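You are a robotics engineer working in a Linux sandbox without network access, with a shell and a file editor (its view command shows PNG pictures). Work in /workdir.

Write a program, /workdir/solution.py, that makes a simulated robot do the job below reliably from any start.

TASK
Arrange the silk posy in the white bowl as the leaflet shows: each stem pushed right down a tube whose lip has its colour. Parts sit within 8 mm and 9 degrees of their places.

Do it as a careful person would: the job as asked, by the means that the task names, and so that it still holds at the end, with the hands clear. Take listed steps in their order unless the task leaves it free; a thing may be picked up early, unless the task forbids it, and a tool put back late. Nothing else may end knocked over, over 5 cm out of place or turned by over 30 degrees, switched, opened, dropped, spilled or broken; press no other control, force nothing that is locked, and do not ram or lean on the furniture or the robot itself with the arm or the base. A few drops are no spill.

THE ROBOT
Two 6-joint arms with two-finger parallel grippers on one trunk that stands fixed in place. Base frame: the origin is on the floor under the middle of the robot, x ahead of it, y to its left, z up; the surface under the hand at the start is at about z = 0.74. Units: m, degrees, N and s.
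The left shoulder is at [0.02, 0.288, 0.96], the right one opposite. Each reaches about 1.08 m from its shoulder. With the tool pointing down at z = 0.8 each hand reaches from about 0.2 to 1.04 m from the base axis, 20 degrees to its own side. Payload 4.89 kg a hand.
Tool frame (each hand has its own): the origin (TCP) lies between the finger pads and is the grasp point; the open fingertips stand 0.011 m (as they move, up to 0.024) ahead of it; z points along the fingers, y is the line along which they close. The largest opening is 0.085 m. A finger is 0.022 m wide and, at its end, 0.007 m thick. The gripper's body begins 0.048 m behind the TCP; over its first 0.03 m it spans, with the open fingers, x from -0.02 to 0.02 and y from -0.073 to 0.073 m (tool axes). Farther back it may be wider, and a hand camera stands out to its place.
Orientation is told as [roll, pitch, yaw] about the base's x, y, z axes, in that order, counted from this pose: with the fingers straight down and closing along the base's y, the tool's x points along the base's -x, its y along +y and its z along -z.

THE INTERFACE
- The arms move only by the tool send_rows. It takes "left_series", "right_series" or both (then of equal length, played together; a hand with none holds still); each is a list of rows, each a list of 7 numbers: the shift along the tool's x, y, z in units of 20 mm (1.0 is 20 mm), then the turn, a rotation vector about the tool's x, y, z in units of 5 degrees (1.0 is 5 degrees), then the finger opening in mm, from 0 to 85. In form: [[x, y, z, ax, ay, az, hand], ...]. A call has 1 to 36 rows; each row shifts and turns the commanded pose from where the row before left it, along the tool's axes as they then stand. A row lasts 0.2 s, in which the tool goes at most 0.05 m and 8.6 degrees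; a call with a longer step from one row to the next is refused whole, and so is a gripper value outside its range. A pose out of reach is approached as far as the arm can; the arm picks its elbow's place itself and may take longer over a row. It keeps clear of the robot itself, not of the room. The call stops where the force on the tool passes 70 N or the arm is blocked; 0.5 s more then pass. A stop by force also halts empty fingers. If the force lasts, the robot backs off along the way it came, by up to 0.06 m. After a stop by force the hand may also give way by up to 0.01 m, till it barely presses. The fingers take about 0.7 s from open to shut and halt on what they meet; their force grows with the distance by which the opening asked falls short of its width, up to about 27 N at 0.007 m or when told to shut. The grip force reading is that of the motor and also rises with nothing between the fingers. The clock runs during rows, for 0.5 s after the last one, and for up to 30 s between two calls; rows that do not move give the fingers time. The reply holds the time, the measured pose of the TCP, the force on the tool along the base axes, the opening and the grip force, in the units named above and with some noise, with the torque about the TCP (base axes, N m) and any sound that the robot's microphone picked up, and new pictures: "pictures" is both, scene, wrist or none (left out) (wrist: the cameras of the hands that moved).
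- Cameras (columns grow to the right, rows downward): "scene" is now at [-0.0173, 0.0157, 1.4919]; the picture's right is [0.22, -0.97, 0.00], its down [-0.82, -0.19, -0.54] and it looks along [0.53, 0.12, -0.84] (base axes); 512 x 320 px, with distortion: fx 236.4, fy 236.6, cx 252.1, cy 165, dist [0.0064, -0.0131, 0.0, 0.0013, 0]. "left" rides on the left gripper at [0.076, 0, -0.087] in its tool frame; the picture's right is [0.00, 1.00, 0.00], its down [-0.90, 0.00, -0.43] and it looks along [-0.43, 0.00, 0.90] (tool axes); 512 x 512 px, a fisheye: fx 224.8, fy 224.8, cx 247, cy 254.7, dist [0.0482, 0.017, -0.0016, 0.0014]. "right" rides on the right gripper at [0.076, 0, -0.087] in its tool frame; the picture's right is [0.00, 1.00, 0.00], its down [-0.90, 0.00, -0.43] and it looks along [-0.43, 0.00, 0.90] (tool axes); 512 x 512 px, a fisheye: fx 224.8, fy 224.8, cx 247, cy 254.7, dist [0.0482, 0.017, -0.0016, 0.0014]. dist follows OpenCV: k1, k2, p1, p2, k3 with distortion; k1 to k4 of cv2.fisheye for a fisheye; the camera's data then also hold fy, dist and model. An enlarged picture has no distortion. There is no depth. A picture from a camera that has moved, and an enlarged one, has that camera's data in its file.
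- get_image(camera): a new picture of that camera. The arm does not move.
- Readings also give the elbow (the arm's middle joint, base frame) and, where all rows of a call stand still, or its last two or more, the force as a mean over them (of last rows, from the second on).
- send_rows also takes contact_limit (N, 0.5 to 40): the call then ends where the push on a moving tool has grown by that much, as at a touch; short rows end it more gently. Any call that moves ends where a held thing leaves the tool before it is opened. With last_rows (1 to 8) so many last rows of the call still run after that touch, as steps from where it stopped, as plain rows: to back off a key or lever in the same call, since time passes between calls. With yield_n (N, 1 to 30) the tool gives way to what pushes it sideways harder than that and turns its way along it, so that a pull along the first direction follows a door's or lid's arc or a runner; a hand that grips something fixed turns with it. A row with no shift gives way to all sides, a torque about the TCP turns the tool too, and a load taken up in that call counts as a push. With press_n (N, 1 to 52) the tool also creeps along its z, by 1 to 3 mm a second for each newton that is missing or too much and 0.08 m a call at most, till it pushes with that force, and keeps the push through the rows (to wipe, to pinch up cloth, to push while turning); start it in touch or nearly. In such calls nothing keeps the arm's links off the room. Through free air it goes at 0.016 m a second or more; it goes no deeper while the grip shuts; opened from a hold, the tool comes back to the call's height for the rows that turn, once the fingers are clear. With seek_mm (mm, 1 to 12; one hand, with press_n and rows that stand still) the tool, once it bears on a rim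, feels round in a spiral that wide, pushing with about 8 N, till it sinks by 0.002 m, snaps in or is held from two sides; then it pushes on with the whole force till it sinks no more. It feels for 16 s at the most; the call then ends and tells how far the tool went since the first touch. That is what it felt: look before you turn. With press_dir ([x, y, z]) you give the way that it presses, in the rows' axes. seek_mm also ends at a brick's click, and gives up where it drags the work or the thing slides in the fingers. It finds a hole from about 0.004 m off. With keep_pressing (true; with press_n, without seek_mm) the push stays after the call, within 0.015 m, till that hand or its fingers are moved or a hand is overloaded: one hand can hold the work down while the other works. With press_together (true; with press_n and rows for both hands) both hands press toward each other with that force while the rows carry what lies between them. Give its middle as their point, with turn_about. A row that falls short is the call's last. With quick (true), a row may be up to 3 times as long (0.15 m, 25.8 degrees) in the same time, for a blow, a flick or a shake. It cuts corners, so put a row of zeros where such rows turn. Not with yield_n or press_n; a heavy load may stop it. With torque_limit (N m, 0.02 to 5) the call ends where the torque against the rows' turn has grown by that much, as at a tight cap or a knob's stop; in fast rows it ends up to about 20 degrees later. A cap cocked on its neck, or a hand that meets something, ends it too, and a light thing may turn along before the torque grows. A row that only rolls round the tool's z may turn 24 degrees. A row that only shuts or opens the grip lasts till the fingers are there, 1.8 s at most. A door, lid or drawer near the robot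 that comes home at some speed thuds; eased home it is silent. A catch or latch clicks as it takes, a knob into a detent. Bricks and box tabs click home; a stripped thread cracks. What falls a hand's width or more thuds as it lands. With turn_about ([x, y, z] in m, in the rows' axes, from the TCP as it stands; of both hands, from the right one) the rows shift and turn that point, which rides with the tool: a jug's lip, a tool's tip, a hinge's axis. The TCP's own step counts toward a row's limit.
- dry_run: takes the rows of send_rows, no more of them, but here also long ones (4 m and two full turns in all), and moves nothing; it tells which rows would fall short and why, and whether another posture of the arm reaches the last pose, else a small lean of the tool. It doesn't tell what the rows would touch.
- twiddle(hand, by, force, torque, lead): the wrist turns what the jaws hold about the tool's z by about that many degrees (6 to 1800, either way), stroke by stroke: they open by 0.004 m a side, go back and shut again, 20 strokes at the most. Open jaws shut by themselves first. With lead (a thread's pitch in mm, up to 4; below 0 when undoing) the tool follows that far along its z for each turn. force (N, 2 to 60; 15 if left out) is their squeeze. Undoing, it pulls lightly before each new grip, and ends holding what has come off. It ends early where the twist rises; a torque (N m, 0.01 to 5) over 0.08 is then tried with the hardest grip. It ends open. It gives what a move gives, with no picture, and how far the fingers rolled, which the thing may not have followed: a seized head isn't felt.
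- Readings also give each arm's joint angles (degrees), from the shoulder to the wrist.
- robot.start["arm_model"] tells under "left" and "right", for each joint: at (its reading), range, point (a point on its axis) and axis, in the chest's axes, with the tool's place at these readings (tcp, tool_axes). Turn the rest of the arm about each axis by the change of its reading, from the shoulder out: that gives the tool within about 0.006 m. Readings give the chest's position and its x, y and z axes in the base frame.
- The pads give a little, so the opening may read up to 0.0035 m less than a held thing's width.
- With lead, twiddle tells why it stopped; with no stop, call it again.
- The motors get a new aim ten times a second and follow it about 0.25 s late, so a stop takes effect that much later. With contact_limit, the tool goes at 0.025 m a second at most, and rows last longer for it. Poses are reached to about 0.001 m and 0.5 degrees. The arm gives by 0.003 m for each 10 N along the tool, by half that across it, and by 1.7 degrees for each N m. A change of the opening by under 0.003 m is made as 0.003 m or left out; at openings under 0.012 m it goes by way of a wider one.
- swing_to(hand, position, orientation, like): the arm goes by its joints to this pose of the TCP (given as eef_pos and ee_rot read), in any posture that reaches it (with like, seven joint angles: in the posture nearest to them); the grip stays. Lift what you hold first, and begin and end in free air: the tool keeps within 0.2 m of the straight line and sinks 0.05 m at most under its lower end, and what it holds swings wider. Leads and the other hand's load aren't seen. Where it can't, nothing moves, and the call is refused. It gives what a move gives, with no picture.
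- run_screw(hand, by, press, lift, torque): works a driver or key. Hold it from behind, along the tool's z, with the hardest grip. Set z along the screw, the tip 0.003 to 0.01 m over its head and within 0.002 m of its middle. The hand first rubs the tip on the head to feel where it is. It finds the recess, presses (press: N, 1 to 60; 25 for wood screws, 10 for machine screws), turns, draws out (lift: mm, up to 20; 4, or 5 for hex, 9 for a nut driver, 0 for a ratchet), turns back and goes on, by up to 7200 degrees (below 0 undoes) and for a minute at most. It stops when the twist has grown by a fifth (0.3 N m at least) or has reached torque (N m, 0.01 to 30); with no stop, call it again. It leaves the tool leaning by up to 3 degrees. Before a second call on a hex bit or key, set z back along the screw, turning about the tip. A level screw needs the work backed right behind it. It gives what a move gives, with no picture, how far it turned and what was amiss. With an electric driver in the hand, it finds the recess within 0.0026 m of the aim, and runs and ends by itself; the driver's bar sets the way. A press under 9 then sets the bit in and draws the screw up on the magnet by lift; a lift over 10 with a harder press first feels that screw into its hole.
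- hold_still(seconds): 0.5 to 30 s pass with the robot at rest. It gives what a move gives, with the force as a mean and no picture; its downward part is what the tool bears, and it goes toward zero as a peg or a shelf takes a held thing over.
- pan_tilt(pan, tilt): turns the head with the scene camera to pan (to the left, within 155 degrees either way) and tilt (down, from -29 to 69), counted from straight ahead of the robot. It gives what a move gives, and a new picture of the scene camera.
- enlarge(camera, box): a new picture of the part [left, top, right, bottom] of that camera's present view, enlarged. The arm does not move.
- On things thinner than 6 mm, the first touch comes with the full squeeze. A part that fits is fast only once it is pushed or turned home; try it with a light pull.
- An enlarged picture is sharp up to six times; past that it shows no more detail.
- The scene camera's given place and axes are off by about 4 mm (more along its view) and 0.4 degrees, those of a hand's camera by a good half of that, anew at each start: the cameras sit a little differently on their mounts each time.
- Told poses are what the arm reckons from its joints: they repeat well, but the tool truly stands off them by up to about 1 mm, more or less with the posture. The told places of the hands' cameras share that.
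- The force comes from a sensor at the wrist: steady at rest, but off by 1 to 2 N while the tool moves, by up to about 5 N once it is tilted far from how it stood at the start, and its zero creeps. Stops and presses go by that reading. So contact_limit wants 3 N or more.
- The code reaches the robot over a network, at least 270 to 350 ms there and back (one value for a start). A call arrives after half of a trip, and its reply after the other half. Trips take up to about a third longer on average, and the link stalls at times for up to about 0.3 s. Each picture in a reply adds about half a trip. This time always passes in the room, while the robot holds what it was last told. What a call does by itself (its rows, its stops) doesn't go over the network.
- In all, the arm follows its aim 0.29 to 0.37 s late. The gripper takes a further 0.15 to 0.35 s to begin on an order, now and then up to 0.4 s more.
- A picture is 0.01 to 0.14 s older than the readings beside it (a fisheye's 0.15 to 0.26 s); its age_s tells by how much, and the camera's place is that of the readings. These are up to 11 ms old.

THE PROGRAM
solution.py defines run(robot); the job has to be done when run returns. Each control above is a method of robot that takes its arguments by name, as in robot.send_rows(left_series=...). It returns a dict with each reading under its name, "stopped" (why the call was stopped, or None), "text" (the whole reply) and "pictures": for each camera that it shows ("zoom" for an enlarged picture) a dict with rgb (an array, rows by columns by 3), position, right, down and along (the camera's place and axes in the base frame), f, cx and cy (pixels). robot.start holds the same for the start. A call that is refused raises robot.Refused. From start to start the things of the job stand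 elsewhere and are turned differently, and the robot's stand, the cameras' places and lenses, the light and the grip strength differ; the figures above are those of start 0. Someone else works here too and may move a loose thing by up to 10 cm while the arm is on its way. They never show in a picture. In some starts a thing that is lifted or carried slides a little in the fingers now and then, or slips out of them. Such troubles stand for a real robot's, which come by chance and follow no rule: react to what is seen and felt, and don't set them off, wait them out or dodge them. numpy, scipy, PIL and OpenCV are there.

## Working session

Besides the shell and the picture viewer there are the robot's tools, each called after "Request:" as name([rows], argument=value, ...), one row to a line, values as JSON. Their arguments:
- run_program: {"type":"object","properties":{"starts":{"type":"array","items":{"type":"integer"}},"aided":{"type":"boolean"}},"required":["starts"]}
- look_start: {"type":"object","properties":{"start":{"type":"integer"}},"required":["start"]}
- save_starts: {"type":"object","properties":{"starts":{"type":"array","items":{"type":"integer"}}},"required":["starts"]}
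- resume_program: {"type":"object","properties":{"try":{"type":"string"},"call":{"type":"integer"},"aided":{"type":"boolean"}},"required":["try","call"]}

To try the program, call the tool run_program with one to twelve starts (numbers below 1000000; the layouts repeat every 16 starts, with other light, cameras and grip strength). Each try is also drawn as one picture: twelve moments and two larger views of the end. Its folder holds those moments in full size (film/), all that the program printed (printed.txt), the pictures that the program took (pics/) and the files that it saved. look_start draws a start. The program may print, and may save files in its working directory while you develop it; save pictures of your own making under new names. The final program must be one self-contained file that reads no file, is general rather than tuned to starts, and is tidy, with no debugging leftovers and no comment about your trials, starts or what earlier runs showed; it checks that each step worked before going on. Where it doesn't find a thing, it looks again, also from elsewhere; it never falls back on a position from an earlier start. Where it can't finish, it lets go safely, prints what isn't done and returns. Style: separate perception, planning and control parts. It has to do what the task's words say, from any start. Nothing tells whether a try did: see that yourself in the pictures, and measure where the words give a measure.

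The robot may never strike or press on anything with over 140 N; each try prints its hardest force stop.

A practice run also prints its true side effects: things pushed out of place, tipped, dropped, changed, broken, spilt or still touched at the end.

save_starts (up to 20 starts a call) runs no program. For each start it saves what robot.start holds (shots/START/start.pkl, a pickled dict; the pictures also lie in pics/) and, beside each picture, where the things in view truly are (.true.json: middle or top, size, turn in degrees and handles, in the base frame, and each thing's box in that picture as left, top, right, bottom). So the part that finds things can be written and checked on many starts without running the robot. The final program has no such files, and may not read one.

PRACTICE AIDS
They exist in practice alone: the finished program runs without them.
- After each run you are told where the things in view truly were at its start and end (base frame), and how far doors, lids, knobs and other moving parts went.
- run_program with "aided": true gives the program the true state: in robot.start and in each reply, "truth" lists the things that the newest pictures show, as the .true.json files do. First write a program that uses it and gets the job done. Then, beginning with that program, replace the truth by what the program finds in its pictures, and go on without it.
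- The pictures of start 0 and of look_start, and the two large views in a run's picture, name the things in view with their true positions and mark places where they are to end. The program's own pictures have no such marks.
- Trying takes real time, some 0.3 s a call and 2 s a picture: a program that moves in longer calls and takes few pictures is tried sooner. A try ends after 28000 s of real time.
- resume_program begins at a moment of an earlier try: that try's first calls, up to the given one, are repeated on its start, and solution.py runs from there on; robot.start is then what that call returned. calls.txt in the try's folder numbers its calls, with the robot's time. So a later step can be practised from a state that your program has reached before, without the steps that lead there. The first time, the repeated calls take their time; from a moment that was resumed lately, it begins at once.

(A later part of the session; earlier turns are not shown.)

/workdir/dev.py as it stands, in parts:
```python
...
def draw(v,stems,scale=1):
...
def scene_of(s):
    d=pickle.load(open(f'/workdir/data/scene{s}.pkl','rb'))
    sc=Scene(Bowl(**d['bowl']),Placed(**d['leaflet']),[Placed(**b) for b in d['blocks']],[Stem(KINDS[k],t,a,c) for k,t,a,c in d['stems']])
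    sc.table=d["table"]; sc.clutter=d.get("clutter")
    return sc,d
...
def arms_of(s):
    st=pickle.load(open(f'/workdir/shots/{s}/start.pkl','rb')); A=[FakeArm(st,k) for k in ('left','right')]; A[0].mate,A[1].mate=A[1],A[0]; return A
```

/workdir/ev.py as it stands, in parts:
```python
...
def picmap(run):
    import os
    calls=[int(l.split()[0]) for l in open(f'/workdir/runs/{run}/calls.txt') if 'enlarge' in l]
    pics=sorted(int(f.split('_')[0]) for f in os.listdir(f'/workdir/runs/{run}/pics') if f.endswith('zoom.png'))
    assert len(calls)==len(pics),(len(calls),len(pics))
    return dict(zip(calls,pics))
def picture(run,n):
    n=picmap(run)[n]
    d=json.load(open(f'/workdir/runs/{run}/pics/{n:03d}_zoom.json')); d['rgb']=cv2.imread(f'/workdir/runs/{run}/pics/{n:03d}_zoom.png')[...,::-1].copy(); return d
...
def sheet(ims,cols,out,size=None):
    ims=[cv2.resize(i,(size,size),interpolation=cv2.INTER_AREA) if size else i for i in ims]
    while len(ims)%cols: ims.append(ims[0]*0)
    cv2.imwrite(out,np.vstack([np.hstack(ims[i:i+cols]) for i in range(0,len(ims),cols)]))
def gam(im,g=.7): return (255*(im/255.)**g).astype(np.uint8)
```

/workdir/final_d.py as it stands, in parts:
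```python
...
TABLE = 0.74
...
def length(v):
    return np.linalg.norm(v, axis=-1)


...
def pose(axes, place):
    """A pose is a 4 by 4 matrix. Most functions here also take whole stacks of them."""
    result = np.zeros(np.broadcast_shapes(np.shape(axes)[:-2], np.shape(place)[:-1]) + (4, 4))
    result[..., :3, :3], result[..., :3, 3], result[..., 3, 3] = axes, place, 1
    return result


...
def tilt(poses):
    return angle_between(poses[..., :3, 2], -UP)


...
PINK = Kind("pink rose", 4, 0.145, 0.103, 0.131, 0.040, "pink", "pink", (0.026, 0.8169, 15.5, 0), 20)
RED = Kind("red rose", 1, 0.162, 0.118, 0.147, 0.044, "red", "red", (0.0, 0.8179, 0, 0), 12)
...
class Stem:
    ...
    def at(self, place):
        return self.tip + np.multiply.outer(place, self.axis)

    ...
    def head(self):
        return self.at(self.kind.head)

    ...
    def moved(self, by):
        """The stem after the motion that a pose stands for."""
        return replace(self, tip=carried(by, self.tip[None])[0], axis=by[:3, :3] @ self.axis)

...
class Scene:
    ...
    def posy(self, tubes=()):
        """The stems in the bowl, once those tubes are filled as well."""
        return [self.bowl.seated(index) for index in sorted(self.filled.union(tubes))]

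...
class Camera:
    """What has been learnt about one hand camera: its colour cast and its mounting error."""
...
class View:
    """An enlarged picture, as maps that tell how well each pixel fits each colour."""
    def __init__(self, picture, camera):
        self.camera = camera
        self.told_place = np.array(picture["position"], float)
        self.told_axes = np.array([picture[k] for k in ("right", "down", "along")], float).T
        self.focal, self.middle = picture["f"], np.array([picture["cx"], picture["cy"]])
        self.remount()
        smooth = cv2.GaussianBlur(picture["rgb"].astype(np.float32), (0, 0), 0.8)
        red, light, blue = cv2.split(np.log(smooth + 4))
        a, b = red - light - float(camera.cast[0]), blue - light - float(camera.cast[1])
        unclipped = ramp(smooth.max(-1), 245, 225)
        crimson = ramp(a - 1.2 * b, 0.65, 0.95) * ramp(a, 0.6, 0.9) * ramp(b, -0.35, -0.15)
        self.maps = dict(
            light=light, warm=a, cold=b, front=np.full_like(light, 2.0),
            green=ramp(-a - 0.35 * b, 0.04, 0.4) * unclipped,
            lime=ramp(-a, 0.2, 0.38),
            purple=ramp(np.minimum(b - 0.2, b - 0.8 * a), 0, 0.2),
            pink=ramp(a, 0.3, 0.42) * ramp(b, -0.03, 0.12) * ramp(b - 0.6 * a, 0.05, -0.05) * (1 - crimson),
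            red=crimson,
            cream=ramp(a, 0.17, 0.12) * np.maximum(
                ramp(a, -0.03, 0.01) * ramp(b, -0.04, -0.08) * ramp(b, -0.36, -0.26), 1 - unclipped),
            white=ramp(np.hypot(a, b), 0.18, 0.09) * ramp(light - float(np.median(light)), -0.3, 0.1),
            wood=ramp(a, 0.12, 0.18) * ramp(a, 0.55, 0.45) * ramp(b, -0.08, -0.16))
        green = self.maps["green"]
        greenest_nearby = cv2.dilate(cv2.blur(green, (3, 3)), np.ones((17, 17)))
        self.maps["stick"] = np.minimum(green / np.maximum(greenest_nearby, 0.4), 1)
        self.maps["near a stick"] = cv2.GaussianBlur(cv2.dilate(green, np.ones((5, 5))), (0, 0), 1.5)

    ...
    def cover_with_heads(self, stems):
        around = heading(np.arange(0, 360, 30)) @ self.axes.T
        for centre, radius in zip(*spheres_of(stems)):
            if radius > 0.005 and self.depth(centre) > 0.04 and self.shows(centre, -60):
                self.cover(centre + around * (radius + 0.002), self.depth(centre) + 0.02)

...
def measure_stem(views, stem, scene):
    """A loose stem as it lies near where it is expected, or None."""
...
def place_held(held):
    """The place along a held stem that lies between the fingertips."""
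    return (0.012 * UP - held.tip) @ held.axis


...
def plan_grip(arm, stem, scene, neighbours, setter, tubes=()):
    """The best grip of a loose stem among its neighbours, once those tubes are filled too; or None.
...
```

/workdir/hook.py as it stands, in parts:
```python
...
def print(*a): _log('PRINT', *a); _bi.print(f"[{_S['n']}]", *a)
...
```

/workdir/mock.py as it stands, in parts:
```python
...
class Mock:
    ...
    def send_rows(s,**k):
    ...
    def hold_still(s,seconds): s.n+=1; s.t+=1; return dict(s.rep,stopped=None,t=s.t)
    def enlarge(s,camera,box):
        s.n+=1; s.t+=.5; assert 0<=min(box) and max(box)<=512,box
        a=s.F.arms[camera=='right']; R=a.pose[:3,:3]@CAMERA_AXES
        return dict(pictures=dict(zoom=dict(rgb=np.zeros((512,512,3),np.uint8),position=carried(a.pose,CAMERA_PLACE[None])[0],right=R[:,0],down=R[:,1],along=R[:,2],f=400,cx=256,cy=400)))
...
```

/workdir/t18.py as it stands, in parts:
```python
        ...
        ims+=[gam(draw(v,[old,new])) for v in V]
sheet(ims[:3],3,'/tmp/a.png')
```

```bash
cd /workdir && export OMP_NUM_THREADS=1 && cat > t52.py <<'EOF'
from ev import *
run='050_start82'
ims=[]
for n in (766,770,773,788,789):
    p=picture(run,n); im=gam(p['rgb'][...,::-1]).copy(); cv2.putText(im,str(n),(5,30),0,1,(0,255,255),2); ims.append(im)
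    print(n,np.round(p['position'],3),np.round(p['along'],2))
sheet(ims,3,'/tmp/a.png',512)
EOF
python3 t52.py
```

```text
766 [0.467 0.434 1.007] [-0.06 -0.71 -0.71]
770 [0.393 0.238 0.963] [-0.    0.33 -0.94]
773 [0.365 0.31  0.962] [ 0.63  0.22 -0.74]
788 [0.441 0.416 1.057] [-0.   -0.37 -0.93]
789 [0.612 0.302 1.053] [-0.9   0.25 -0.37]
```

View /tmp/a.png

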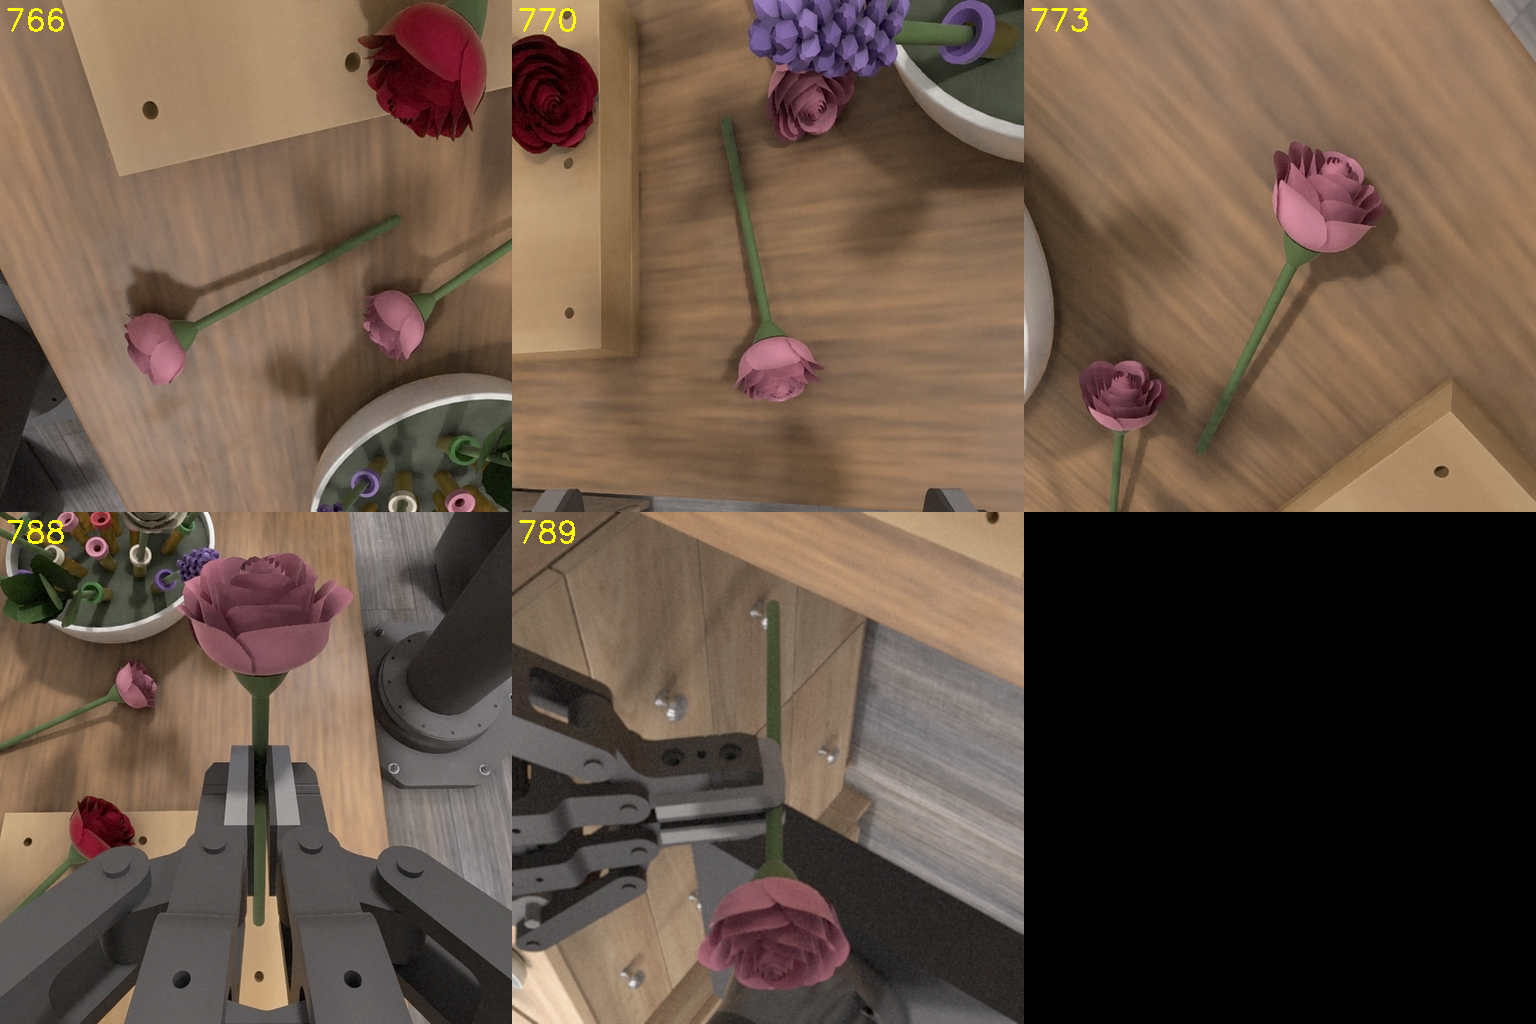

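```bash
cd /workdir && export OMP_NUM_THREADS=1 && python3 t39.py 050_start82 && cat dev.py mock.py | head -150; sed -n 470,666p src/c_planning.py
```

```text
Bowl(x=np.float64(0.5527063157302294), y=np.float64(0.17431545026513354), yaw=np.float64(0.10588319548381063)) [0, 5, 15, 16, 0, 0, 0, 4, 16, 16, 0, 0] [17, 17, 17, 17, 17, 17, 17, 17] [array([ 0.02189914, -0.0308507 ]), array([ 0.03382081, -0.02758776])]
Bowl(x=np.float64(0.5528291507679314), y=np.float64(0.17439303257652988), yaw=np.float64(0.1872326328298534))
cream rose [0.686 0.135 0.748] [0.706 0.028 0.767] 0.78 True
leaf sprig [0.425 0.67  0.745] [0.51  0.629 0.756] 0.77 True
red rose [0.638 0.49  0.767] [0.532 0.392 0.795] 0.76 True
leaf sprig [ 0.377 -0.256  0.742] [ 0.418 -0.34   0.755] 0.76 True
cream rose [0.754 0.406 0.742] [0.645 0.398 0.761] 0.75 True
cream rose [0.42  0.109 0.745] [0.388 0.213 0.768] 0.74 True
pink rose [ 0.371 -0.075  0.742] [0.455 0.024 0.76 ] 0.74 True
leaf sprig [0.635 0.234 0.744] [0.728 0.233 0.763] 0.74 True
cream rose [0.604 0.018 0.745] [ 0.64  -0.086  0.761] 0.72 True
pink rose [0.536 0.326 0.743] [0.41  0.296 0.766] 0.72 True
leaf sprig [ 0.665 -0.165  0.744] [ 0.727 -0.094  0.757] 0.71 True
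pink rose [0.649 0.332 0.742] [0.53  0.282 0.763] 0.71 True
pink rose [ 0.622 -0.133  0.742] [ 0.606 -0.262  0.762] 0.65 True
lavender stem [0.441 0.392 0.748] [0.441 0.392 0.843] 0.59 True
lavender stem [0.511 0.546 0.748] [0.511 0.546 0.843] 0.56 True
lavender stem [ 0.511 -0.046  0.748] [ 0.511 -0.046  0.843] 0.53 True
lavender stem [ 0.443 -0.193  0.748] [ 0.443 -0.193  0.843] 0.52 True
leaf sprig [0.463 0.703 0.742] [0.509 0.624 0.769] 0.35 False
import glob,pickle,time,sys
for f in sorted(glob.glob('/workdir/src/[a-d]_*.py')): exec(compile(open(f).read(),f,'exec'))
def load(s):
    log=pickle.load(open(f'/workdir/data/survey{s}.pkl','rb')); cams={k:Camera() for k in ('left','right')}
    for k in cams: cams[k].cast=colour_cast([r['pictures']['zoom'] for n,r in log if n=='survey' and r['side']==k])
    V={'survey':[],'calib':[]}
    for n,r in log:
        v=View(r['pictures']['zoom'],cams[r['side']]); v.rgb=r['pictures']['zoom']['rgb']; v.side=r['side']; V[n].append(v)
    truth={}
    for n,r in log:
        for t in r['truth']: truth[(t['name'],tuple(t['centre']))]=t
    return V['survey'],V['calib'],cams,list(truth.values())
def loadc(s):
    S,C,cams,T=load(s); b,c,_=pickle.load(open('/workdir/data/calib.pkl','rb'))[s]
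    for k in cams: cams[k].shift,cams[k].twist=c[k]
    for v in S+C: v.remount()
    return S,C,Bowl(**b),T
COL={LEAF:(0,255,0),LAVENDER:(255,0,200),CREAM:(0,255,255),PINK:(255,160,255),RED:(0,0,255)}
def draw(v,stems,scale=1):
    im=cv2.resize(v.rgb[...,::-1],None,fx=scale,fy=scale,interpolation=cv2.INTER_CUBIC)
    for st in stems:
        uv=np.round(((v.project(st.at(np.array([0,st.kind.bare,st.kind.head,st.kind.length])))+.5)*scale-.5)*16).astype(int)
        if np.abs(uv).max()>3e4*scale: continue
        cv2.line(im,tuple(uv[0]),tuple(uv[3]),COL[st.kind],1,cv2.LINE_AA,4)
        for p in uv: cv2.circle(im,tuple(p),24,(255,255,255),-1,cv2.LINE_AA,4)
        cv2.putText(im,f'{st.score:.2f}',tuple(uv[2]//16+[8,-8]),0,.4,(255,255,0))
    return im
def scene_of(s):
    d=pickle.load(open(f'/workdir/data/scene{s}.pkl','rb'))
    sc=Scene(Bowl(**d['bowl']),Placed(**d['leaflet']),[Placed(**b) for b in d['blocks']],[Stem(KINDS[k],t,a,c) for k,t,a,c in d['stems']])
    sc.table=d["table"]; sc.clutter=d.get("clutter")
    return sc,d
def topmap(sc,wood=None,k=600):
    W,H=int(1.4*k),int(.8*k); px=lambda p:(int((.84-p[1])*k),int((.96-p[0])*k))
    im=np.zeros((H,W,3),np.uint8)
    if wood is not None: im[:]=cv2.resize((wood[::-1,::-1]*70).astype(np.uint8),(W,H))[...,None]
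    for b in sc.blocks: cv2.polylines(im,[np.array([px(b.centre+heading(b.yaw+45+a)*BLOCK_HALF*2**.5) for a in (0,90,180,270)])],True,(80,160,220))
    cv2.circle(im,px(sc.bowl.centre),int(k*BOWL_RADIUS),(255,255,255))
    l=sc.leaflet; cv2.line(im,px(l.centre+heading(l.yaw+90)*.213),px(l.centre-heading(l.yaw+90)*.213),(255,255,255))
    for st in sc.loose+[sc.bowl.seated(i) for i in sc.filled]:
        for c,r in zip(*st.spheres()): cv2.circle(im,px(c),max(1,int(r*k)),COL[st.kind],1)
        if st.tip[2]>.756 or (st.head[2]>.772 and not st.is_upright): cv2.putText(im,f'{(st.tip[2]-TABLE)*1000:.0f}/{(st.head[2]-TABLE)*1000:.0f}',px(st.head),0,.35,(255,255,0))
    return im
class FakeArm:
    def __init__(s,st,side):
        s.side=side; s.kinematics=Kinematics(st['arm_model'][side],np.array(st['chest position'])); s.gap=.085; s.held=None; s.setbacks=0
        s.rest=pose(frame(-UP,-X),[.42,.62 if side=='left' else -.5,1.08]); s.pose=s.rest
def arms_of(s):
    st=pickle.load(open(f'/workdir/shots/{s}/start.pkl','rb')); A=[FakeArm(st,k) for k in ('left','right')]; A[0].mate,A[1].mate=A[1],A[0]; return A
import dev
from dev import *
class Mock:
    class Refused(Exception): pass
    def __init__(s,n):
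        s.start=pickle.load(open(f'/workdir/shots/{n}/start.pkl','rb')); s.rep={k:v for k,v in s.start.items() if k.startswith(('left','right'))}; s.t=0; s.n=0; s.gap={'left':.085,'right':.085}
    def send_rows(s,**k):
        s.n+=1; side='left' if 'left_series' in k else 'right'; rows=np.array(k[side+'_series']); a=s.F.arms[side=='right']; P=a.pose.copy(); stopped=None
        assert len(rows)<=36 and length(rows[:,:3]).max()*.02<=.05 and length(rows[:,3:6]).max()*5<=8.6 and 0<=rows[0,6]<=85,rows
        for r in rows:
            P=P@pose(Rotation.from_rotvec(r[3:6]*5,degrees=True).as_matrix(),r[:3]*.02); s.t+=.2 if 'contact_limit' not in k else max(.2,length(r[:3])*.02/.025)
            if a.held and 'contact_limit' in k and min(length(a.held.moved(P).tip-s.F.scene.bowl.seated(i).tip) for i in range(17))<.001: stopped='touch'; break
        s.t+=.8; s.rep[side+'_eef_pos']=P[:3,3].round(4); s.rep[side+'_ee_rot']=Rotation.from_matrix(P[:3,:3]@np.diag([-1,1,-1.])).as_euler('xyz',degrees=True).round(1)
        g=rows[0,6]/1000
        if g>0: s.gap[side]=g
        elif not a.held and s.gap[side]>0.005: s.gap[side]=.0044 if s.gap[side]<.021 else s.grip.stem.kind.width
        s.rep[side+'_finger_gap']=s.gap[side]; return dict(s.rep,stopped=stopped,t=s.t)
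    def dry_run(s,**k): s.n+=1; s.t+=.3; assert all(0<len(v)<=36 for v in k.values()); return dict(text='every row is in reach')
    def hold_still(s,seconds): s.n+=1; s.t+=1; return dict(s.rep,stopped=None,t=s.t)
    def enlarge(s,camera,box):
        s.n+=1; s.t+=.5; assert 0<=min(box) and max(box)<=512,box
        a=s.F.arms[camera=='right']; R=a.pose[:3,:3]@CAMERA_AXES
        return dict(pictures=dict(zoom=dict(rgb=np.zeros((512,512,3),np.uint8),position=carried(a.pose,CAMERA_PLACE[None])[0],right=R[:,0],down=R[:,1],along=R[:,2],f=400,cx=256,cy=400)))
def go(n):
    m=Mock(n); F=m.F=Florist(m); sc,d=scene_of(n); t0=time.time(); first=[1]
    def stock():
        F.survey()
        if first: vars(F.scene).update(vars(sc)); F.calibrated=True; first.pop()
    F.take_stock=stock; old=F.reach
    def grip(g): m.grip=g; return old(g)
    F.reach=grip
    dev.measure_stem=lambda v,x,sc:x; dev.measure_held=lambda v,x:x; dev.refine_bowl=lambda v,b:b; dev.colour_cast=lambda p:np.zeros(2); dev.has_shifted=lambda *a:False; dev.is_seated=lambda *a:True
    r=F.arrange(); F.withdraw(); print(n,r,'filled',len(F.scene.filled),'robot t',round(m.t),'calls',m.n,'cpu',round(time.time()-t0))
if __name__=='__main__':
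    for n in map(int,sys.argv[1:]): go(n)
    posy, standing, mate = scene.posy(tubes), [other for other in neighbours if other.is_upright], parked_mate(arm)
    fixed, loose = Obstacles(scene, posy + standing, mate), Obstacles(scene, neighbours, solid=False)
    grip = plan_lift(arm, stem, fixed, loose, setter)
    if cost_of(grip) > AWKWARD and not stem.is_upright:
        grip = min(grip, plan_push(arm, stem, fixed, loose), key=cost_of)
    if cost_of(grip) > 3 * AWKWARD:
        fixed, loose = Obstacles(scene, standing, mate), Obstacles(scene, posy + neighbours, solid=False)
        if brushing := plan_lift(arm, stem, fixed, loose, setter):
            grip = min(grip, replace(brushing, cost=brushing.cost + AWKWARD), key=cost_of)
    return grip


def plan_job(arms, scene, setter):
    """The grip of the stem that is to be taken next, or None. That is one of the kind whose turn it
    is, unless another one has to be put in a safer place or out of the way first."""
    def best_grip(stem, alone=False, tubes=()):
        neighbours = [] if alone else [other for other in scene.loose if other is not stem]
        grips = [grip for arm in arms if (grip := plan_grip(arm, stem, scene, neighbours, setter, tubes))]
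        return min(grips, key=lambda grip: grip.cost + length(stem.head - grip.arm.kinematics.base), default=None)

    def may_roll_off(stem):
        either_side = stem.head + np.outer([0.012, -0.012], np.cross(UP, stem.axis))
        return scene.table[cell_of(either_side)].sum() == 1 and cost_of(best_grip(stem)) < AWKWARD

    def gets_shut_in(stem):
        if length(stem.at(np.linspace(0, stem.kind.length, 5))[:, :2] - scene.bowl.centre[:2]).min() > 0.19:
            return False
        later = cost_of(best_grip(stem, True, scene.free_tubes(kind)))
        return later > AWKWARD - 2 and later > cost_of(best_grip(stem, True)) + 1.5

    def apart(a, b):
        return length(a.spheres()[0][:, None] - b.spheres()[0]).min()

    def first_grip(wanted):
        best = min(map(best_grip, wanted), key=cost_of, default=None)
        if cost_of(best) > AWKWARD:
            hemmed = [stem for stem in wanted if cost_of(best_grip(stem, True)) < cost_of(best) - 2]
            for stem, other in sorted(product(hemmed, scene.loose), key=lambda pair: apart(*pair)):
                is_in_the_way = other not in wanted and apart(stem, other) < 0.1
                if is_in_the_way and cost_of(grip := best_grip(other)) < cost_of(best) - 2:
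                    return grip
        return best

    kind = scene.next_kind()
    for is_wanted in (may_roll_off, gets_shut_in, lambda stem: stem.kind is kind):
        if grip := first_grip([stem for stem in scene.loose if is_wanted(stem)]):
            return grip
    return None


# ----- handing over, putting in and putting down -----------------------------

def over_bowl(start, ends, scene):
    """The share of each straight way from which a stem could fall on to the bowl."""
    return ramp(length((np.linspace(start, ends, 8) - scene.bowl.centre)[..., :2]), 0.2, 0.1).mean(0)


def plan_meeting(holder, scene):
    """Poses in which the holder shows its stem and the other hand looks at it from the side, or None.
    From there that hand can take the head, if the stem is to be handed over."""
    helper, held, kind = holder.mate, holder.held, holder.held.kind
    side = np.sign((holder if is_by_head(held) else helper).kinematics.base[1])
    view = hold(kind, kind.head - 0.06, 90, 0.02) if is_by_head(held) else head_hold(kind, 38)
    now, choices, costs = held.moved(holder.pose).head, [], []
    places = product((0.44, 0.52), np.arange(-0.18, 0.5, 0.06), (0.91, 0.97, 1.03))
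    for (x, y, z), lean, quarter in product(places, (35, 50), (90, -90)):
        head, axis = np.array([x, y, z]), turn(X, -side * lean) @ UP
        stem = Stem(kind, head - axis * kind.head, axis)
        poses = [tool_poses(held, stem), backed(tool_poses(view, stem, ROLLS + quarter), 0.09)]
        if not is_ready(held):
            poses += [backed(poses[0], 0.09), tool_poses(setting_hold(kind), stem, ROLLS + quarter)]
        choices.append(np.stack(poses, 1))
        risk = ramp(length(stem.at(0.06)[:2] - scene.bowl.centre[:2]), 0.24, 0.12) + 2 * over_bowl(now, head, scene)
        far = ramp(max(length(head - arm.kinematics.base) for arm in (holder, helper)), 0.85, 1.05)
        costs.append(np.full(len(ROLLS), 2 * length(head - now) + 5 * z - 3 * x + 3 * risk + 2 * far))
    choices, costs, arms = np.vstack(choices), np.concatenate(costs), [holder, helper] * 2
    for arm, poses in zip(arms, np.swapaxes(choices, 0, 1)):
        costs += arm.kinematics.strain(poses) * 2 / choices.shape[1]
    obstacles = Obstacles(scene, scene.posy() + scene.loose)
    centres, radii = held.spheres()

    def between_arms(choice):
        """The room that the helper has beside the holder's links, and the holder beside the parked helper."""
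        links = Obstacles(scene, body=[holder.kinematics.spheres(pose) for pose in choice[::2]], solid=False)
        return min(links.room_for_arm(helper, choice[1::2], WIDE).min(),
                   Obstacles(scene, body=body_of(holder, choice[0]), solid=False).room_for_arm(helper, choice[1], WIDE),
                   parked.room_for_arm(holder, choice[0], holder.gap))

    def surcharge(part):
        rooms = [obstacles.room_for_arm(arm, poses, WIDE) for arm, poses in zip(arms, np.swapaxes(choices[part], 0, 1))]
        rooms.append(obstacles.room_for_spheres(carried(choices[part, 0], centres), radii))
        apart = np.array([between_arms(choice) for choice in choices[part]])
        return crowding(np.min(rooms, 0), 0.015, 0.04) + crowding(apart, 0.008, 0.025)

    parked = Obstacles(scene, body=parked_mate(holder), solid=False)
    index, _ = cheapest(costs, surcharge, 20)
    return None if index is None else choices[index, :2]


def plan_take(giver, scene):
    """The other hand's grip on the head of the stem that the giver holds by the stick, or None."""
    taker, stem = giver.mate, giver.held.moved(giver.pose)
    kind, gap = stem.kind, stem.kind.width + 0.022
    poses = tool_poses(setting_hold(kind), stem)
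    costs = (taker.kinematics.strain(poses) + taker.kinematics.strain(backed(poses, APPROACH))
             + (angle_between(poses[:, :3, 1], taker.pose[:3, 1]) / 30) ** 2)
    obstacles = Obstacles(scene, scene.posy() + scene.loose, body_of(giver, giver.pose))

    def surcharge(part):
        rooms = [obstacles.room_for_arm(taker, poses[part], opening, APPROACH) for opening in (gap, kind.width)]
        return crowding(np.min(rooms, 0), 0.001, 0.006)

    index, _ = cheapest(costs, surcharge)
    return None if index is None else Grip(taker, stem, poses[index], gap)


def cost_of_setting(arm, held, tube, scene):
    """The cost of putting a stem that is held like that into a tube, for each of the tool's rolls about it."""
    obstacles, seated = Obstacles(scene, scene.posy() + scene.loose, parked_mate(arm)), scene.bowl.seated(tube)
    poses = tool_poses(held, seated, FINE_ROLLS)
    above = shifted(poses, seated.axis * (TUBE_DEPTH + HOVER))
    ends = np.array([poses, above, shifted(above, UP * 0.04), backed(poses, APPROACH)])
    room = np.minimum(obstacles.room_for_arm(arm, poses, width_held(held) + RELEASE, APPROACH),
                      obstacles.room_for_arm(arm, above, width_held(held)))
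    wraps = np.ptp(arm.kinematics.joints(ends)[..., 5], axis=0) > 90
    sight = np.linspace(scene.bowl.tube(tube)[0], carried(above, CAMERA_PLACE[None])[:, 0], 25, axis=1)[:, 4:]
    blind = obstacles.room_for_spheres(sight, np.zeros(1)) < 0.002
    return (arm.kinematics.strain(ends).max(0) + crowding(arm.kinematics.slack(ends).min(0), 0, 6)
            + crowding(room, 0.001, 0.008) + blind + np.where(wraps, np.inf, 0))


def difficulty(arm, tube, scene):
    """How hard it will be for the arm to fill a tube."""
    return min(cost_of_setting(arm, setting_hold(TUBES[tube][0]), tube, scene).min(), AWKWARD)


def plan_setter(arms, scene):
    """The arm that had better put the next stem in, or None if one will do as well as the other."""
    tubes = scene.free_tubes(scene.next_kind())
    costs = [min(difficulty(arm, tube, scene) for tube in tubes) + 2.5 * arm.setbacks for arm in arms]
    return arms[np.argmin(costs)] if np.ptp(costs) > 1.8 else None


def plan_insertion(arm, scene):
    """A free tube for the stem in the hand, and the tool's roll about it there; or None.
    The tubes that the other arm finds hardest, and that are farthest from it, come first."""
    options = []
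    for tube in scene.free_tubes(arm.held.kind):
        urgency = difficulty(arm.mate, tube, scene) + 12 * length(scene.bowl.tube(tube)[0] - arm.mate.kinematics.base)
        costs = cost_of_setting(arm, arm.held, tube, scene) - urgency
        options += [(cost, tube, roll) for cost, roll in zip(costs, FINE_ROLLS) if np.isfinite(cost)]
    return min(options)[1:] if options else None


def plan_put_down(arm, scene):
    """A pose in which the held stem lies at a free place of the table, or None. From there it is easy
    to take again, also for the other arm if that one had better put it in."""
    arms, held, kind = (arm, arm.mate), arm.held, arm.held.kind
    setter = plan_setter(arms, scene) if kind is scene.next_kind() else None
    inside = ndimage.binary_erosion(scene.table, iterations=12)
    heads = np.repeat(CELLS[::8, ::8][inside[::8, ::8]], 12, 0) + UP * kind.width / 2
    rise = (kind.width / 2 - STICK_RADIUS) / kind.head
    axes = unit(heading(np.arange(len(heads)) * 30.0) + UP * rise)
    line = heads[:, None] - axes[:, None] * np.linspace(0, kind.head, 5)[:, None]
    now = held.moved(arm.pose).head
    costs = (3 * length(heads - now) + 3 * ramp(np.abs(heads[:, 1]), 0.3, 0.5) + 6 * over_bowl(now, heads, scene)
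             + crowding(length(line - scene.bowl.centre).min(1), 0.17, 0.24)
             + np.where(inside[cell_of(line)].all(1), 0, np.inf))
    if setter:
        costs += 20 * np.maximum(length(heads - setter.kinematics.base) - 0.7, 0)
    obstacles, chosen = Obstacles(scene, scene.posy(range(len(TUBES))) + scene.loose, parked_mate(arm)), {}

    def laid(index):
        return Stem(kind, line[index, -1], axes[index])

    def surcharge(part):
        total = crowding(obstacles.room_for_spheres(line[part], np.zeros(1), table=False), 0.03, 0.07)
        for i, index in enumerate(part):
            if np.isfinite(total[i]):
                poses = tool_poses(held, laid(index))
                poses = poses[tilt(poses) < tilt(poses).min() + 12]
                fingertips = carried(poses, hand_points(arm.gap + RELEASE))[..., 2].min(1)
                poses = shifted(poses, UP * np.maximum(TABLE + 0.004 - fingertips, 0.003)[:, None])
                cost = (arm.kinematics.strain(poses) + arm.kinematics.strain(shifted(poses, UP * APPROACH))
                        + crowding(obstacles.room_for_arm(arm, poses, arm.gap + RELEASE, APPROACH), 0.002, 0.004))
                total[i] += cost.min()
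                chosen[index] = poses[cost.argmin()]
        return total

    best, least = None, np.inf
    for index, cost in islice(ranked(costs, surcharge), 24):
        if cost >= least:
            break
        regrip = min(cost_of(plan_grip(each, laid(index), scene, scene.loose, setter)) for each in arms)
        if (cost := cost + 8 * ramp(regrip, 2, 6)) < least:
            best, least = chosen[index], cost
    return best
```

```bash
cd /workdir && export OMP_NUM_THREADS=1 && cat > t53.py <<'EOF'
from ev import *
run='050_start82'; sc,d=scene_of(82); cams=[Camera(**c) for c in d['cams']]
A=arms_of(2)
st=min(sc.loose,key=lambda s:length(s.head-[.41,.296,.766]))
V=[]
for n in (766,770,773):
    p=picture(run,n); v=View(p,cams[0]); v.rgb=p['rgb']; V.append(v)
sc.filled=set(range(12)); sc.loose=[s for s in sc.loose if s.kind in (PINK,RED)]
for v in V: v.cover_with_heads(sc.posy())
for k in range(6):
    m=measure_stem(V,st,sc); print(m.tip.round(4),m.head.round(4),round(m.score,2),'stick z at 70mm',round((m.at(.07)[2]-TABLE)*1000,1))
st.tip,st.axis=m.tip,m.axis
g=plan_grip(A[0],st,sc,[s for s in sc.loose if s is not st],None); h=st.moved(np.linalg.inv(g.pose)); pl=place_held(h)
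print('grip',g.pose[:3,3].round(4),tilt(g.pose),g.gap,g.cost,'place',pl,h.at(pl),h.axis)
sheet([draw(v,[m]) for v in V],3,'/tmp/a.png')
# the hold as it was seen
V2=[]
for n,c in ((788,0),(789,1)):
    p=picture(run,n); v=View(p,cams[c]); v.rgb=p['rgb']; V2.append(v)
p=picture(run,788); R=np.array([p[k] for k in ('right','down','along')]).T
print(p['position'],R)
EOF
python3 t53.py; cat runs/050_start82/pics/$(python3 -c "
from ev import *
print('%03d'%picmap('050_start82')[788])")_zoom.json
```

```text
[0.5379 0.3279 0.7423] [0.4117 0.2973 0.7595] 0.71 stick z at 70mm 11.5
[0.5379 0.3279 0.7423] [0.4117 0.2973 0.7595] 0.7 stick z at 70mm 11.5
[0.5379 0.3278 0.7423] [0.4117 0.2973 0.7592] 0.7 stick z at 70mm 11.3
[0.538  0.3279 0.7423] [0.4117 0.2973 0.7595] 0.7 stick z at 70mm 11.5
[0.5379 0.3279 0.7423] [0.4117 0.2973 0.7595] 0.71 stick z at 70mm 11.5
[0.538  0.3279 0.7423] [0.4117 0.2973 0.7595] 0.7 stick z at 70mm 11.5
grip [0.4589 0.3159 0.7721] 19.806227034084916 0.02 2.440107116055751 place 0.08118297135816045 [1.17145876e-03 1.98319781e-17 2.03353622e-02] [ 9.90268069e-01  7.33428479e-17 -1.39173101e-01]
[0.4409, 0.4165, 1.0572] [[-1.000e+00  8.800e-03 -3.600e-03]
 [ 9.500e-03  9.297e-01 -3.681e-01]
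 [ 1.000e-04 -3.681e-01 -9.298e-01]]
{"position": [0.4409, 0.4165, 1.0572], "right": [-1.0, 0.0095, 0.0001], "down": [0.0088, 0.9297, -0.3681], "along": [-0.0036, -0.3681, -0.9298], "f": 431.6, "cx": 254.5, "cy": 190.2, "age_s": 0.216}
```

View /tmp/a.png

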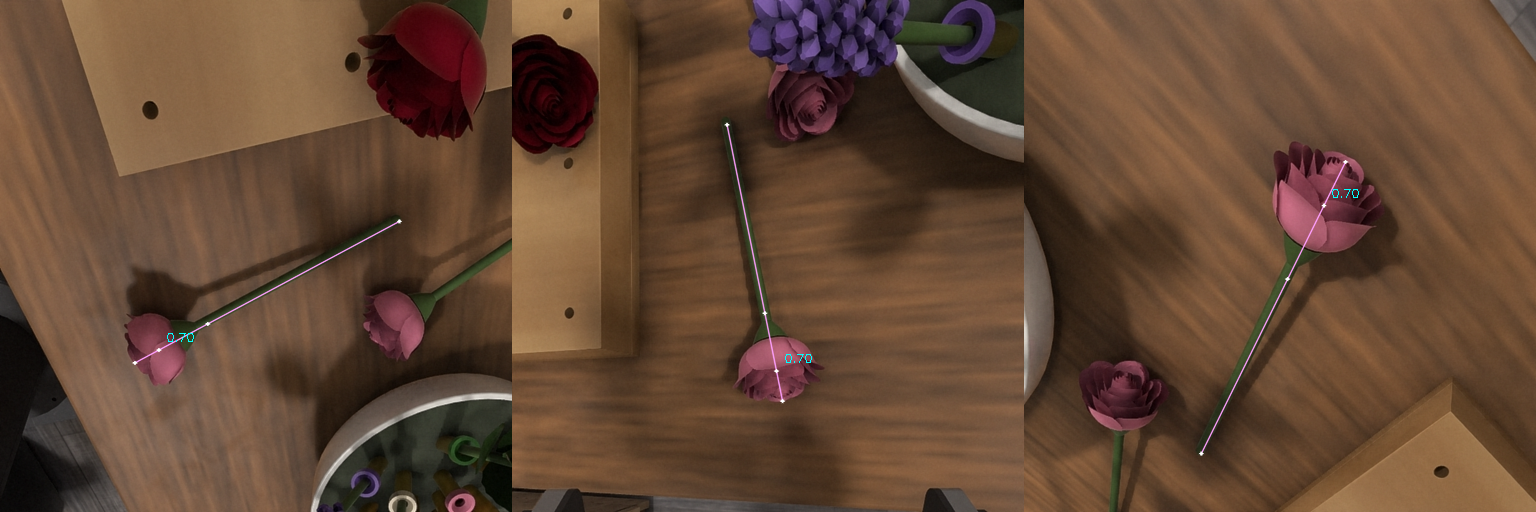

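```bash
cd /workdir && cat > stub82.py <<'EOF'
import numpy as np
def show(tag, r):
    print(tag, r.get('stopped'), r['left_eef_pos'], r['left_ee_rot'], r['left_contact_force'], r['left_moment'], r['left_finger_gap'], r['left_finger_force'])
def run(robot):
    show('start', robot.start)
    robot.enlarge(camera='left', box=[167, 250, 327, 410])
    r = robot.send_rows(left_series=[[0, 0, 0, 0, 0, 0, 0]] * 3)
    show('closed', r); print(r['text'][:500])
    robot.enlarge(camera='left', box=[167, 250, 327, 410])
    show('rest', robot.hold_still(seconds=0.5))
EOF
cp stub82.py solution.py
```

```text
(no output)
```

Request:
resume_program(try="050_start82", call=778)

```text
start 82: the program ran to its end; ended at 1591 s after 4 calls; force stops 0; side effects: ps pink2 is still touched; picture: runs/051_start82/film.png
truly, at the start (base frame, m): posy bowl middle [0.553, 0.174, 0.779], turned -90.0 degrees; leaf sprig middle [0.695, 0.235, 0.75], turned 84.0 degrees; leaf sprig middle [0.7, -0.122, 0.752], turned 137.0 degrees; leaf sprig middle [0.482, 0.646, 0.75], turned 59.0 degrees; leaf sprig middle [0.404, -0.31, 0.75], turned 21.0 degrees; lavender stem middle [0.441, 0.394, 0.808], turned -90.0 degrees; lavender stem middle [0.442, -0.195, 0.808], turned 0.0 degrees; lavender stem middle [0.513, 0.544, 0.808], turned 90.0 degrees; lavender stem middle [0.512, -0.047, 0.808], turned 180.0 degrees; cream rose middle [0.695, 0.401, 0.751], turned -84.0 degrees; cream rose middle [0.623, -0.041, 0.751], turned 11.0 degrees; cream rose middle [0.402, 0.166, 0.751], turned -165.0 degrees; cream rose middle [0.698, 0.075, 0.751], turned 9.0 degrees; pink rose middle [0.585, 0.304, 0.751], turned -65.0 degrees; pink rose middle [0.416, -0.023,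 0.752], turned 140.0 degrees; pink rose middle [0.469, 0.31, 0.751], turned -75.0 degrees
truly, at the end (base frame, m): posy bowl middle [0.552, 0.174, 0.779], turned -90.0 degrees; leaf sprig middle [0.55, 0.256, 0.835], turned 148.0 degrees; leaf sprig middle [0.471, 0.172, 0.836], turned -104.0 degrees; leaf sprig middle [0.634, 0.176, 0.836], turned 68.0 degrees; leaf sprig middle [0.554, 0.092, 0.836], turned -18.0 degrees; lavender stem middle [0.617, 0.238, 0.834], turned -126.0 degrees; lavender stem middle [0.487, 0.11, 0.834], turned 128.0 degrees; lavender stem middle [0.489, 0.238, 0.834], turned 158.0 degrees; lavender stem middle [0.616, 0.109, 0.834], turned 102.0 degrees; cream rose middle [0.595, 0.216, 0.844], turned 52.0 degrees; cream rose middle [0.511, 0.217, 0.844], turned -57.0 degrees; cream rose middle [0.51, 0.132, 0.844], turned 11.0 degrees; cream rose middle [0.594, 0.131, 0.844], turned 126.0 degrees; pink rose middle [0.585, 0.304, 0.751], turned -65.0 degrees; pink rose middle [0.418, -0.025, 0.751], turned 140.0 degrees; pink rose middle [0.469, 0.309, 0.752], turned -76.0 degrees
start None [0.4591, 0.3155, 0.7722] [-19.7, -0.2, 16.4] [-1.3, 0.2, -1.3] [-0.06, -0.17, 0.02] 0.0203 0.0
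closed None [0.4592, 0.3159, 0.7731] [-19.7, 0.3, 16.4] [-0.7, -0.3, 1.5] [0.02, -0.06, -0.02] 0.0043 24.8
t: 1588.3
left_eef_pos: [0.4592, 0.3159, 0.7731]
left_ee_rot: [-19.7, 0.3, 16.4]
left_contact_force: [-0.7, -0.3, 1.5]
left_mean force: [-0.72, -0.36, 0.16]
left_moment: [0.02, -0.06, -0.02]
left_finger_gap: 0.0043
left_finger_force: 24.8
left_joint angles: [-16.9, 15.8, 0.0, 143.6, 159.0, 70.3, -0.5]
left_elbow: [0.1731, 0.447, 1.3691]
right_eef_pos: [0.4202, -0.4995, 1.08]
right_ee_rot: [-0.2, -0.1, 0.0]
right_contact_force: [-0.2, -0.6, -0.1]
right_mean force: [-0.16, -0.61, -0.09]
right_mome
rest None [0.4591, 0.3158, 0.7731] [-19.7, 0.2, 16.4] [-0.6, -0.4, 1.4] [0.02, -0.08, -0.02] 0.0043 24.6
```

```bash
cd /workdir && cp final_d.py solution.py && ls runs | tail -3
```

```text
050_start86
050_start87
051_start82
```

```bash
cd /workdir && cat > stub82.py <<'EOF'
import numpy as np
def show(tag, r):
    print(tag, r['t'], r.get('stopped'), r['left_eef_pos'], r['left_ee_rot'], r['left_contact_force'], r['left_moment'], r['left_finger_gap'], r['left_finger_force'])
def run(robot):
    show('start', robot.start)
    r = robot.send_rows(left_series=[[0.0] * 7] * 3)
    show('closed', r); print(r['text'][:200])
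    robot.enlarge(camera='left', box=[167, 250, 327, 410])
    show('rest', robot.hold_still(seconds=0.5))
EOF
cp stub82.py solution.py
```

```text
(no output)
```

Request:
resume_program(try="050_start82", call=778)

```text
start 82: the program ran to its end; ended at 1589 s after 3 calls; force stops 1, the hardest at 70 N; side effects: ps pink2 is still touched; picture: runs/052_start82/film.png
truly, at the start (base frame, m): posy bowl middle [0.553, 0.174, 0.779], turned -90.0 degrees; leaf sprig middle [0.695, 0.235, 0.75], turned 84.0 degrees; leaf sprig middle [0.7, -0.122, 0.752], turned 137.0 degrees; leaf sprig middle [0.482, 0.646, 0.75], turned 59.0 degrees; leaf sprig middle [0.404, -0.31, 0.75], turned 21.0 degrees; lavender stem middle [0.441, 0.394, 0.808], turned -90.0 degrees; lavender stem middle [0.442, -0.195, 0.808], turned 0.0 degrees; lavender stem middle [0.513, 0.544, 0.808], turned 90.0 degrees; lavender stem middle [0.512, -0.047, 0.808], turned 180.0 degrees; cream rose middle [0.695, 0.401, 0.751], turned -84.0 degrees; cream rose middle [0.623, -0.041, 0.751], turned 11.0 degrees; cream rose middle [0.402, 0.166, 0.751], turned -165.0 degrees; cream rose middle [0.698, 0.075, 0.751], turned 9.0 degrees; pink rose middle [0.585, 0.304, 0.751], turned -65.0 degrees; pink rose middle [0.416, -0.023, 0.752], turned 140.0 degrees; pink rose middle [0.469, 0.31, 0.751], turned -75.0 degrees
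truly, at the end (base frame, m): posy bowl middle [0.552, 0.174, 0.779], turned -90.0 degrees; leaf sprig middle [0.55, 0.256, 0.835], turned 148.0 degrees; leaf sprig middle [0.471, 0.172, 0.836], turned -104.0 degrees; leaf sprig middle [0.634, 0.176, 0.836], turned 68.0 degrees; leaf sprig middle [0.554, 0.092, 0.836], turned -18.0 degrees; lavender stem middle [0.617, 0.238, 0.834], turned -126.0 degrees; lavender stem middle [0.487, 0.11, 0.834], turned 128.0 degrees; lavender stem middle [0.489, 0.238, 0.834], turned 158.0 degrees; lavender stem middle [0.616, 0.109, 0.834], turned 102.0 degrees; cream rose middle [0.595, 0.216, 0.844], turned 52.0 degrees; cream rose middle [0.511, 0.217, 0.844], turned -57.0 degrees; cream rose middle [0.51, 0.132, 0.844], turned 11.0 degrees; cream rose middle [0.594, 0.131, 0.844], turned 126.0 degrees; pink rose middle [0.585, 0.304, 0.751], turned -65.0 degrees; pink rose middle [0.418, -0.025, 0.751], turned 140.0 degrees; pink rose middle [0.468, 0.309, 0.752], turned -77.0 degrees
start 1585.5 None [0.4591, 0.3155, 0.7722] [-19.7, -0.2, 16.4] [-1.3, 0.2, -1.3] [-0.06, -0.17, 0.02] 0.0203 0.0
closed 1587.1 stopped in row 2 (left hand): the force on the tool passed its limit at 70 N (the readings are from after the stop); the commanded pose is now the measured one [0.4591, 0.3153, 0.7731] [-19.7, 0.3, 16.4] [-0.6, -0.9, -2.0] [0.05, -0.09, 0.0] 0.0043 25.3
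t: 1587.1
left_eef_pos: [0.4591, 0.3153, 0.7731]
left_ee_rot: [-19.7, 0.3, 16.4]
left_contact_force: [-0.6, -0.9, -2.0]
left_mean force: [-1.81, 0.24, 0.34]
left_moment: [0.05, -0.09, 0.0]
left_finger
rest 1589.0 None [0.4592, 0.3156, 0.7732] [-19.7, 0.3, 16.4] [-0.9, -1.2, -1.6] [0.1, -0.14, 0.02] 0.0043 24.6
```

```bash
cd /workdir && cp final_d.py solution.py && ls runs | tail -3
```

```text
050_start87
051_start82
052_start82
```

```bash
cd /workdir && cmp solution.py final_d.py && cmp solution.py runs/050_start87/solution.py && cmp solution.py runs/049_start72/solution.py && echo "solution.py = tested build" && grep -n "^import\|^from" solution.py && echo "--- file access / aids / trial remarks:" ; grep -n -i -E "truth|open\(|pickle|imwrite|imread|np\.load|np\.save|debug|todo|earlier run|start [0-9]" solution.py; echo "--- prints:"; grep -n "print(" solution.py; awk 'length>120' solution.py | wc -l; python3 -m pyflakes solution.py 2>&1 | head -3; grep -c slipped runs/049_*/printed.txt runs/050_*/printed.txt; cat runs/049_*/printed.txt runs/050_*/printed.txt | sort | uniq -c
```

```text
solution.py = tested build
9:from contextlib import contextmanager, suppress
10:from dataclasses import dataclass, field, replace
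11:from functools import cache
12:from itertools import cycle, islice, product
14:import cv2
15:import numpy as np
16:from scipy import ndimage
17:from scipy.optimize import least_squares
18:from scipy.spatial.transform import Rotation
--- file access / aids / trial remarks:
--- prints:
1940:                print(f"Looking again: {trouble}.")
1960:                print(f"While withdrawing: {trouble}.")
1969:    print(f"Not done: {', '.join(missing)}." if missing else "The posy is arranged.")
0
python3.13: No module named pyflakes
runs/049_start72/printed.txt:1
runs/049_start73/printed.txt:0
runs/049_start74/printed.txt:2
runs/049_start75/printed.txt:1
runs/049_start76/printed.txt:0
runs/049_start77/printed.txt:0
runs/049_start78/printed.txt:0
runs/049_start79/printed.txt:1
runs/050_start80/printed.txt:1
runs/050_start81/printed.txt:0
runs/050_start82/printed.txt:0
runs/050_start83/printed.txt:0
runs/050_start84/printed.txt:0
runs/050_start85/printed.txt:0
runs/050_start86/printed.txt:1
runs/050_start87/printed.txt:0
      1 Looking again: the cream rose does not go into its tube.
      1 Looking again: the cream rose has slipped out of the left hand.
      1 Looking again: the leaf sprig has slipped out of the left hand.
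      2 Looking again: the leaf sprig has slipped out of the right hand.
      1 Looking again: the left hand has not got the cream rose.
      1 Looking again: the left hand has not got the leaf sprig.
      1 Looking again: the pink rose does not go into its tube.
      2 Looking again: the pink rose has slipped out of the left hand.
      1 Looking again: the pink rose has slipped out of the right hand.
      1 Looking again: the right hand cannot bring the pink rose to a tube.
      1 Looking again: there is no room for the hands to meet.
     16 The posy is arranged.
```

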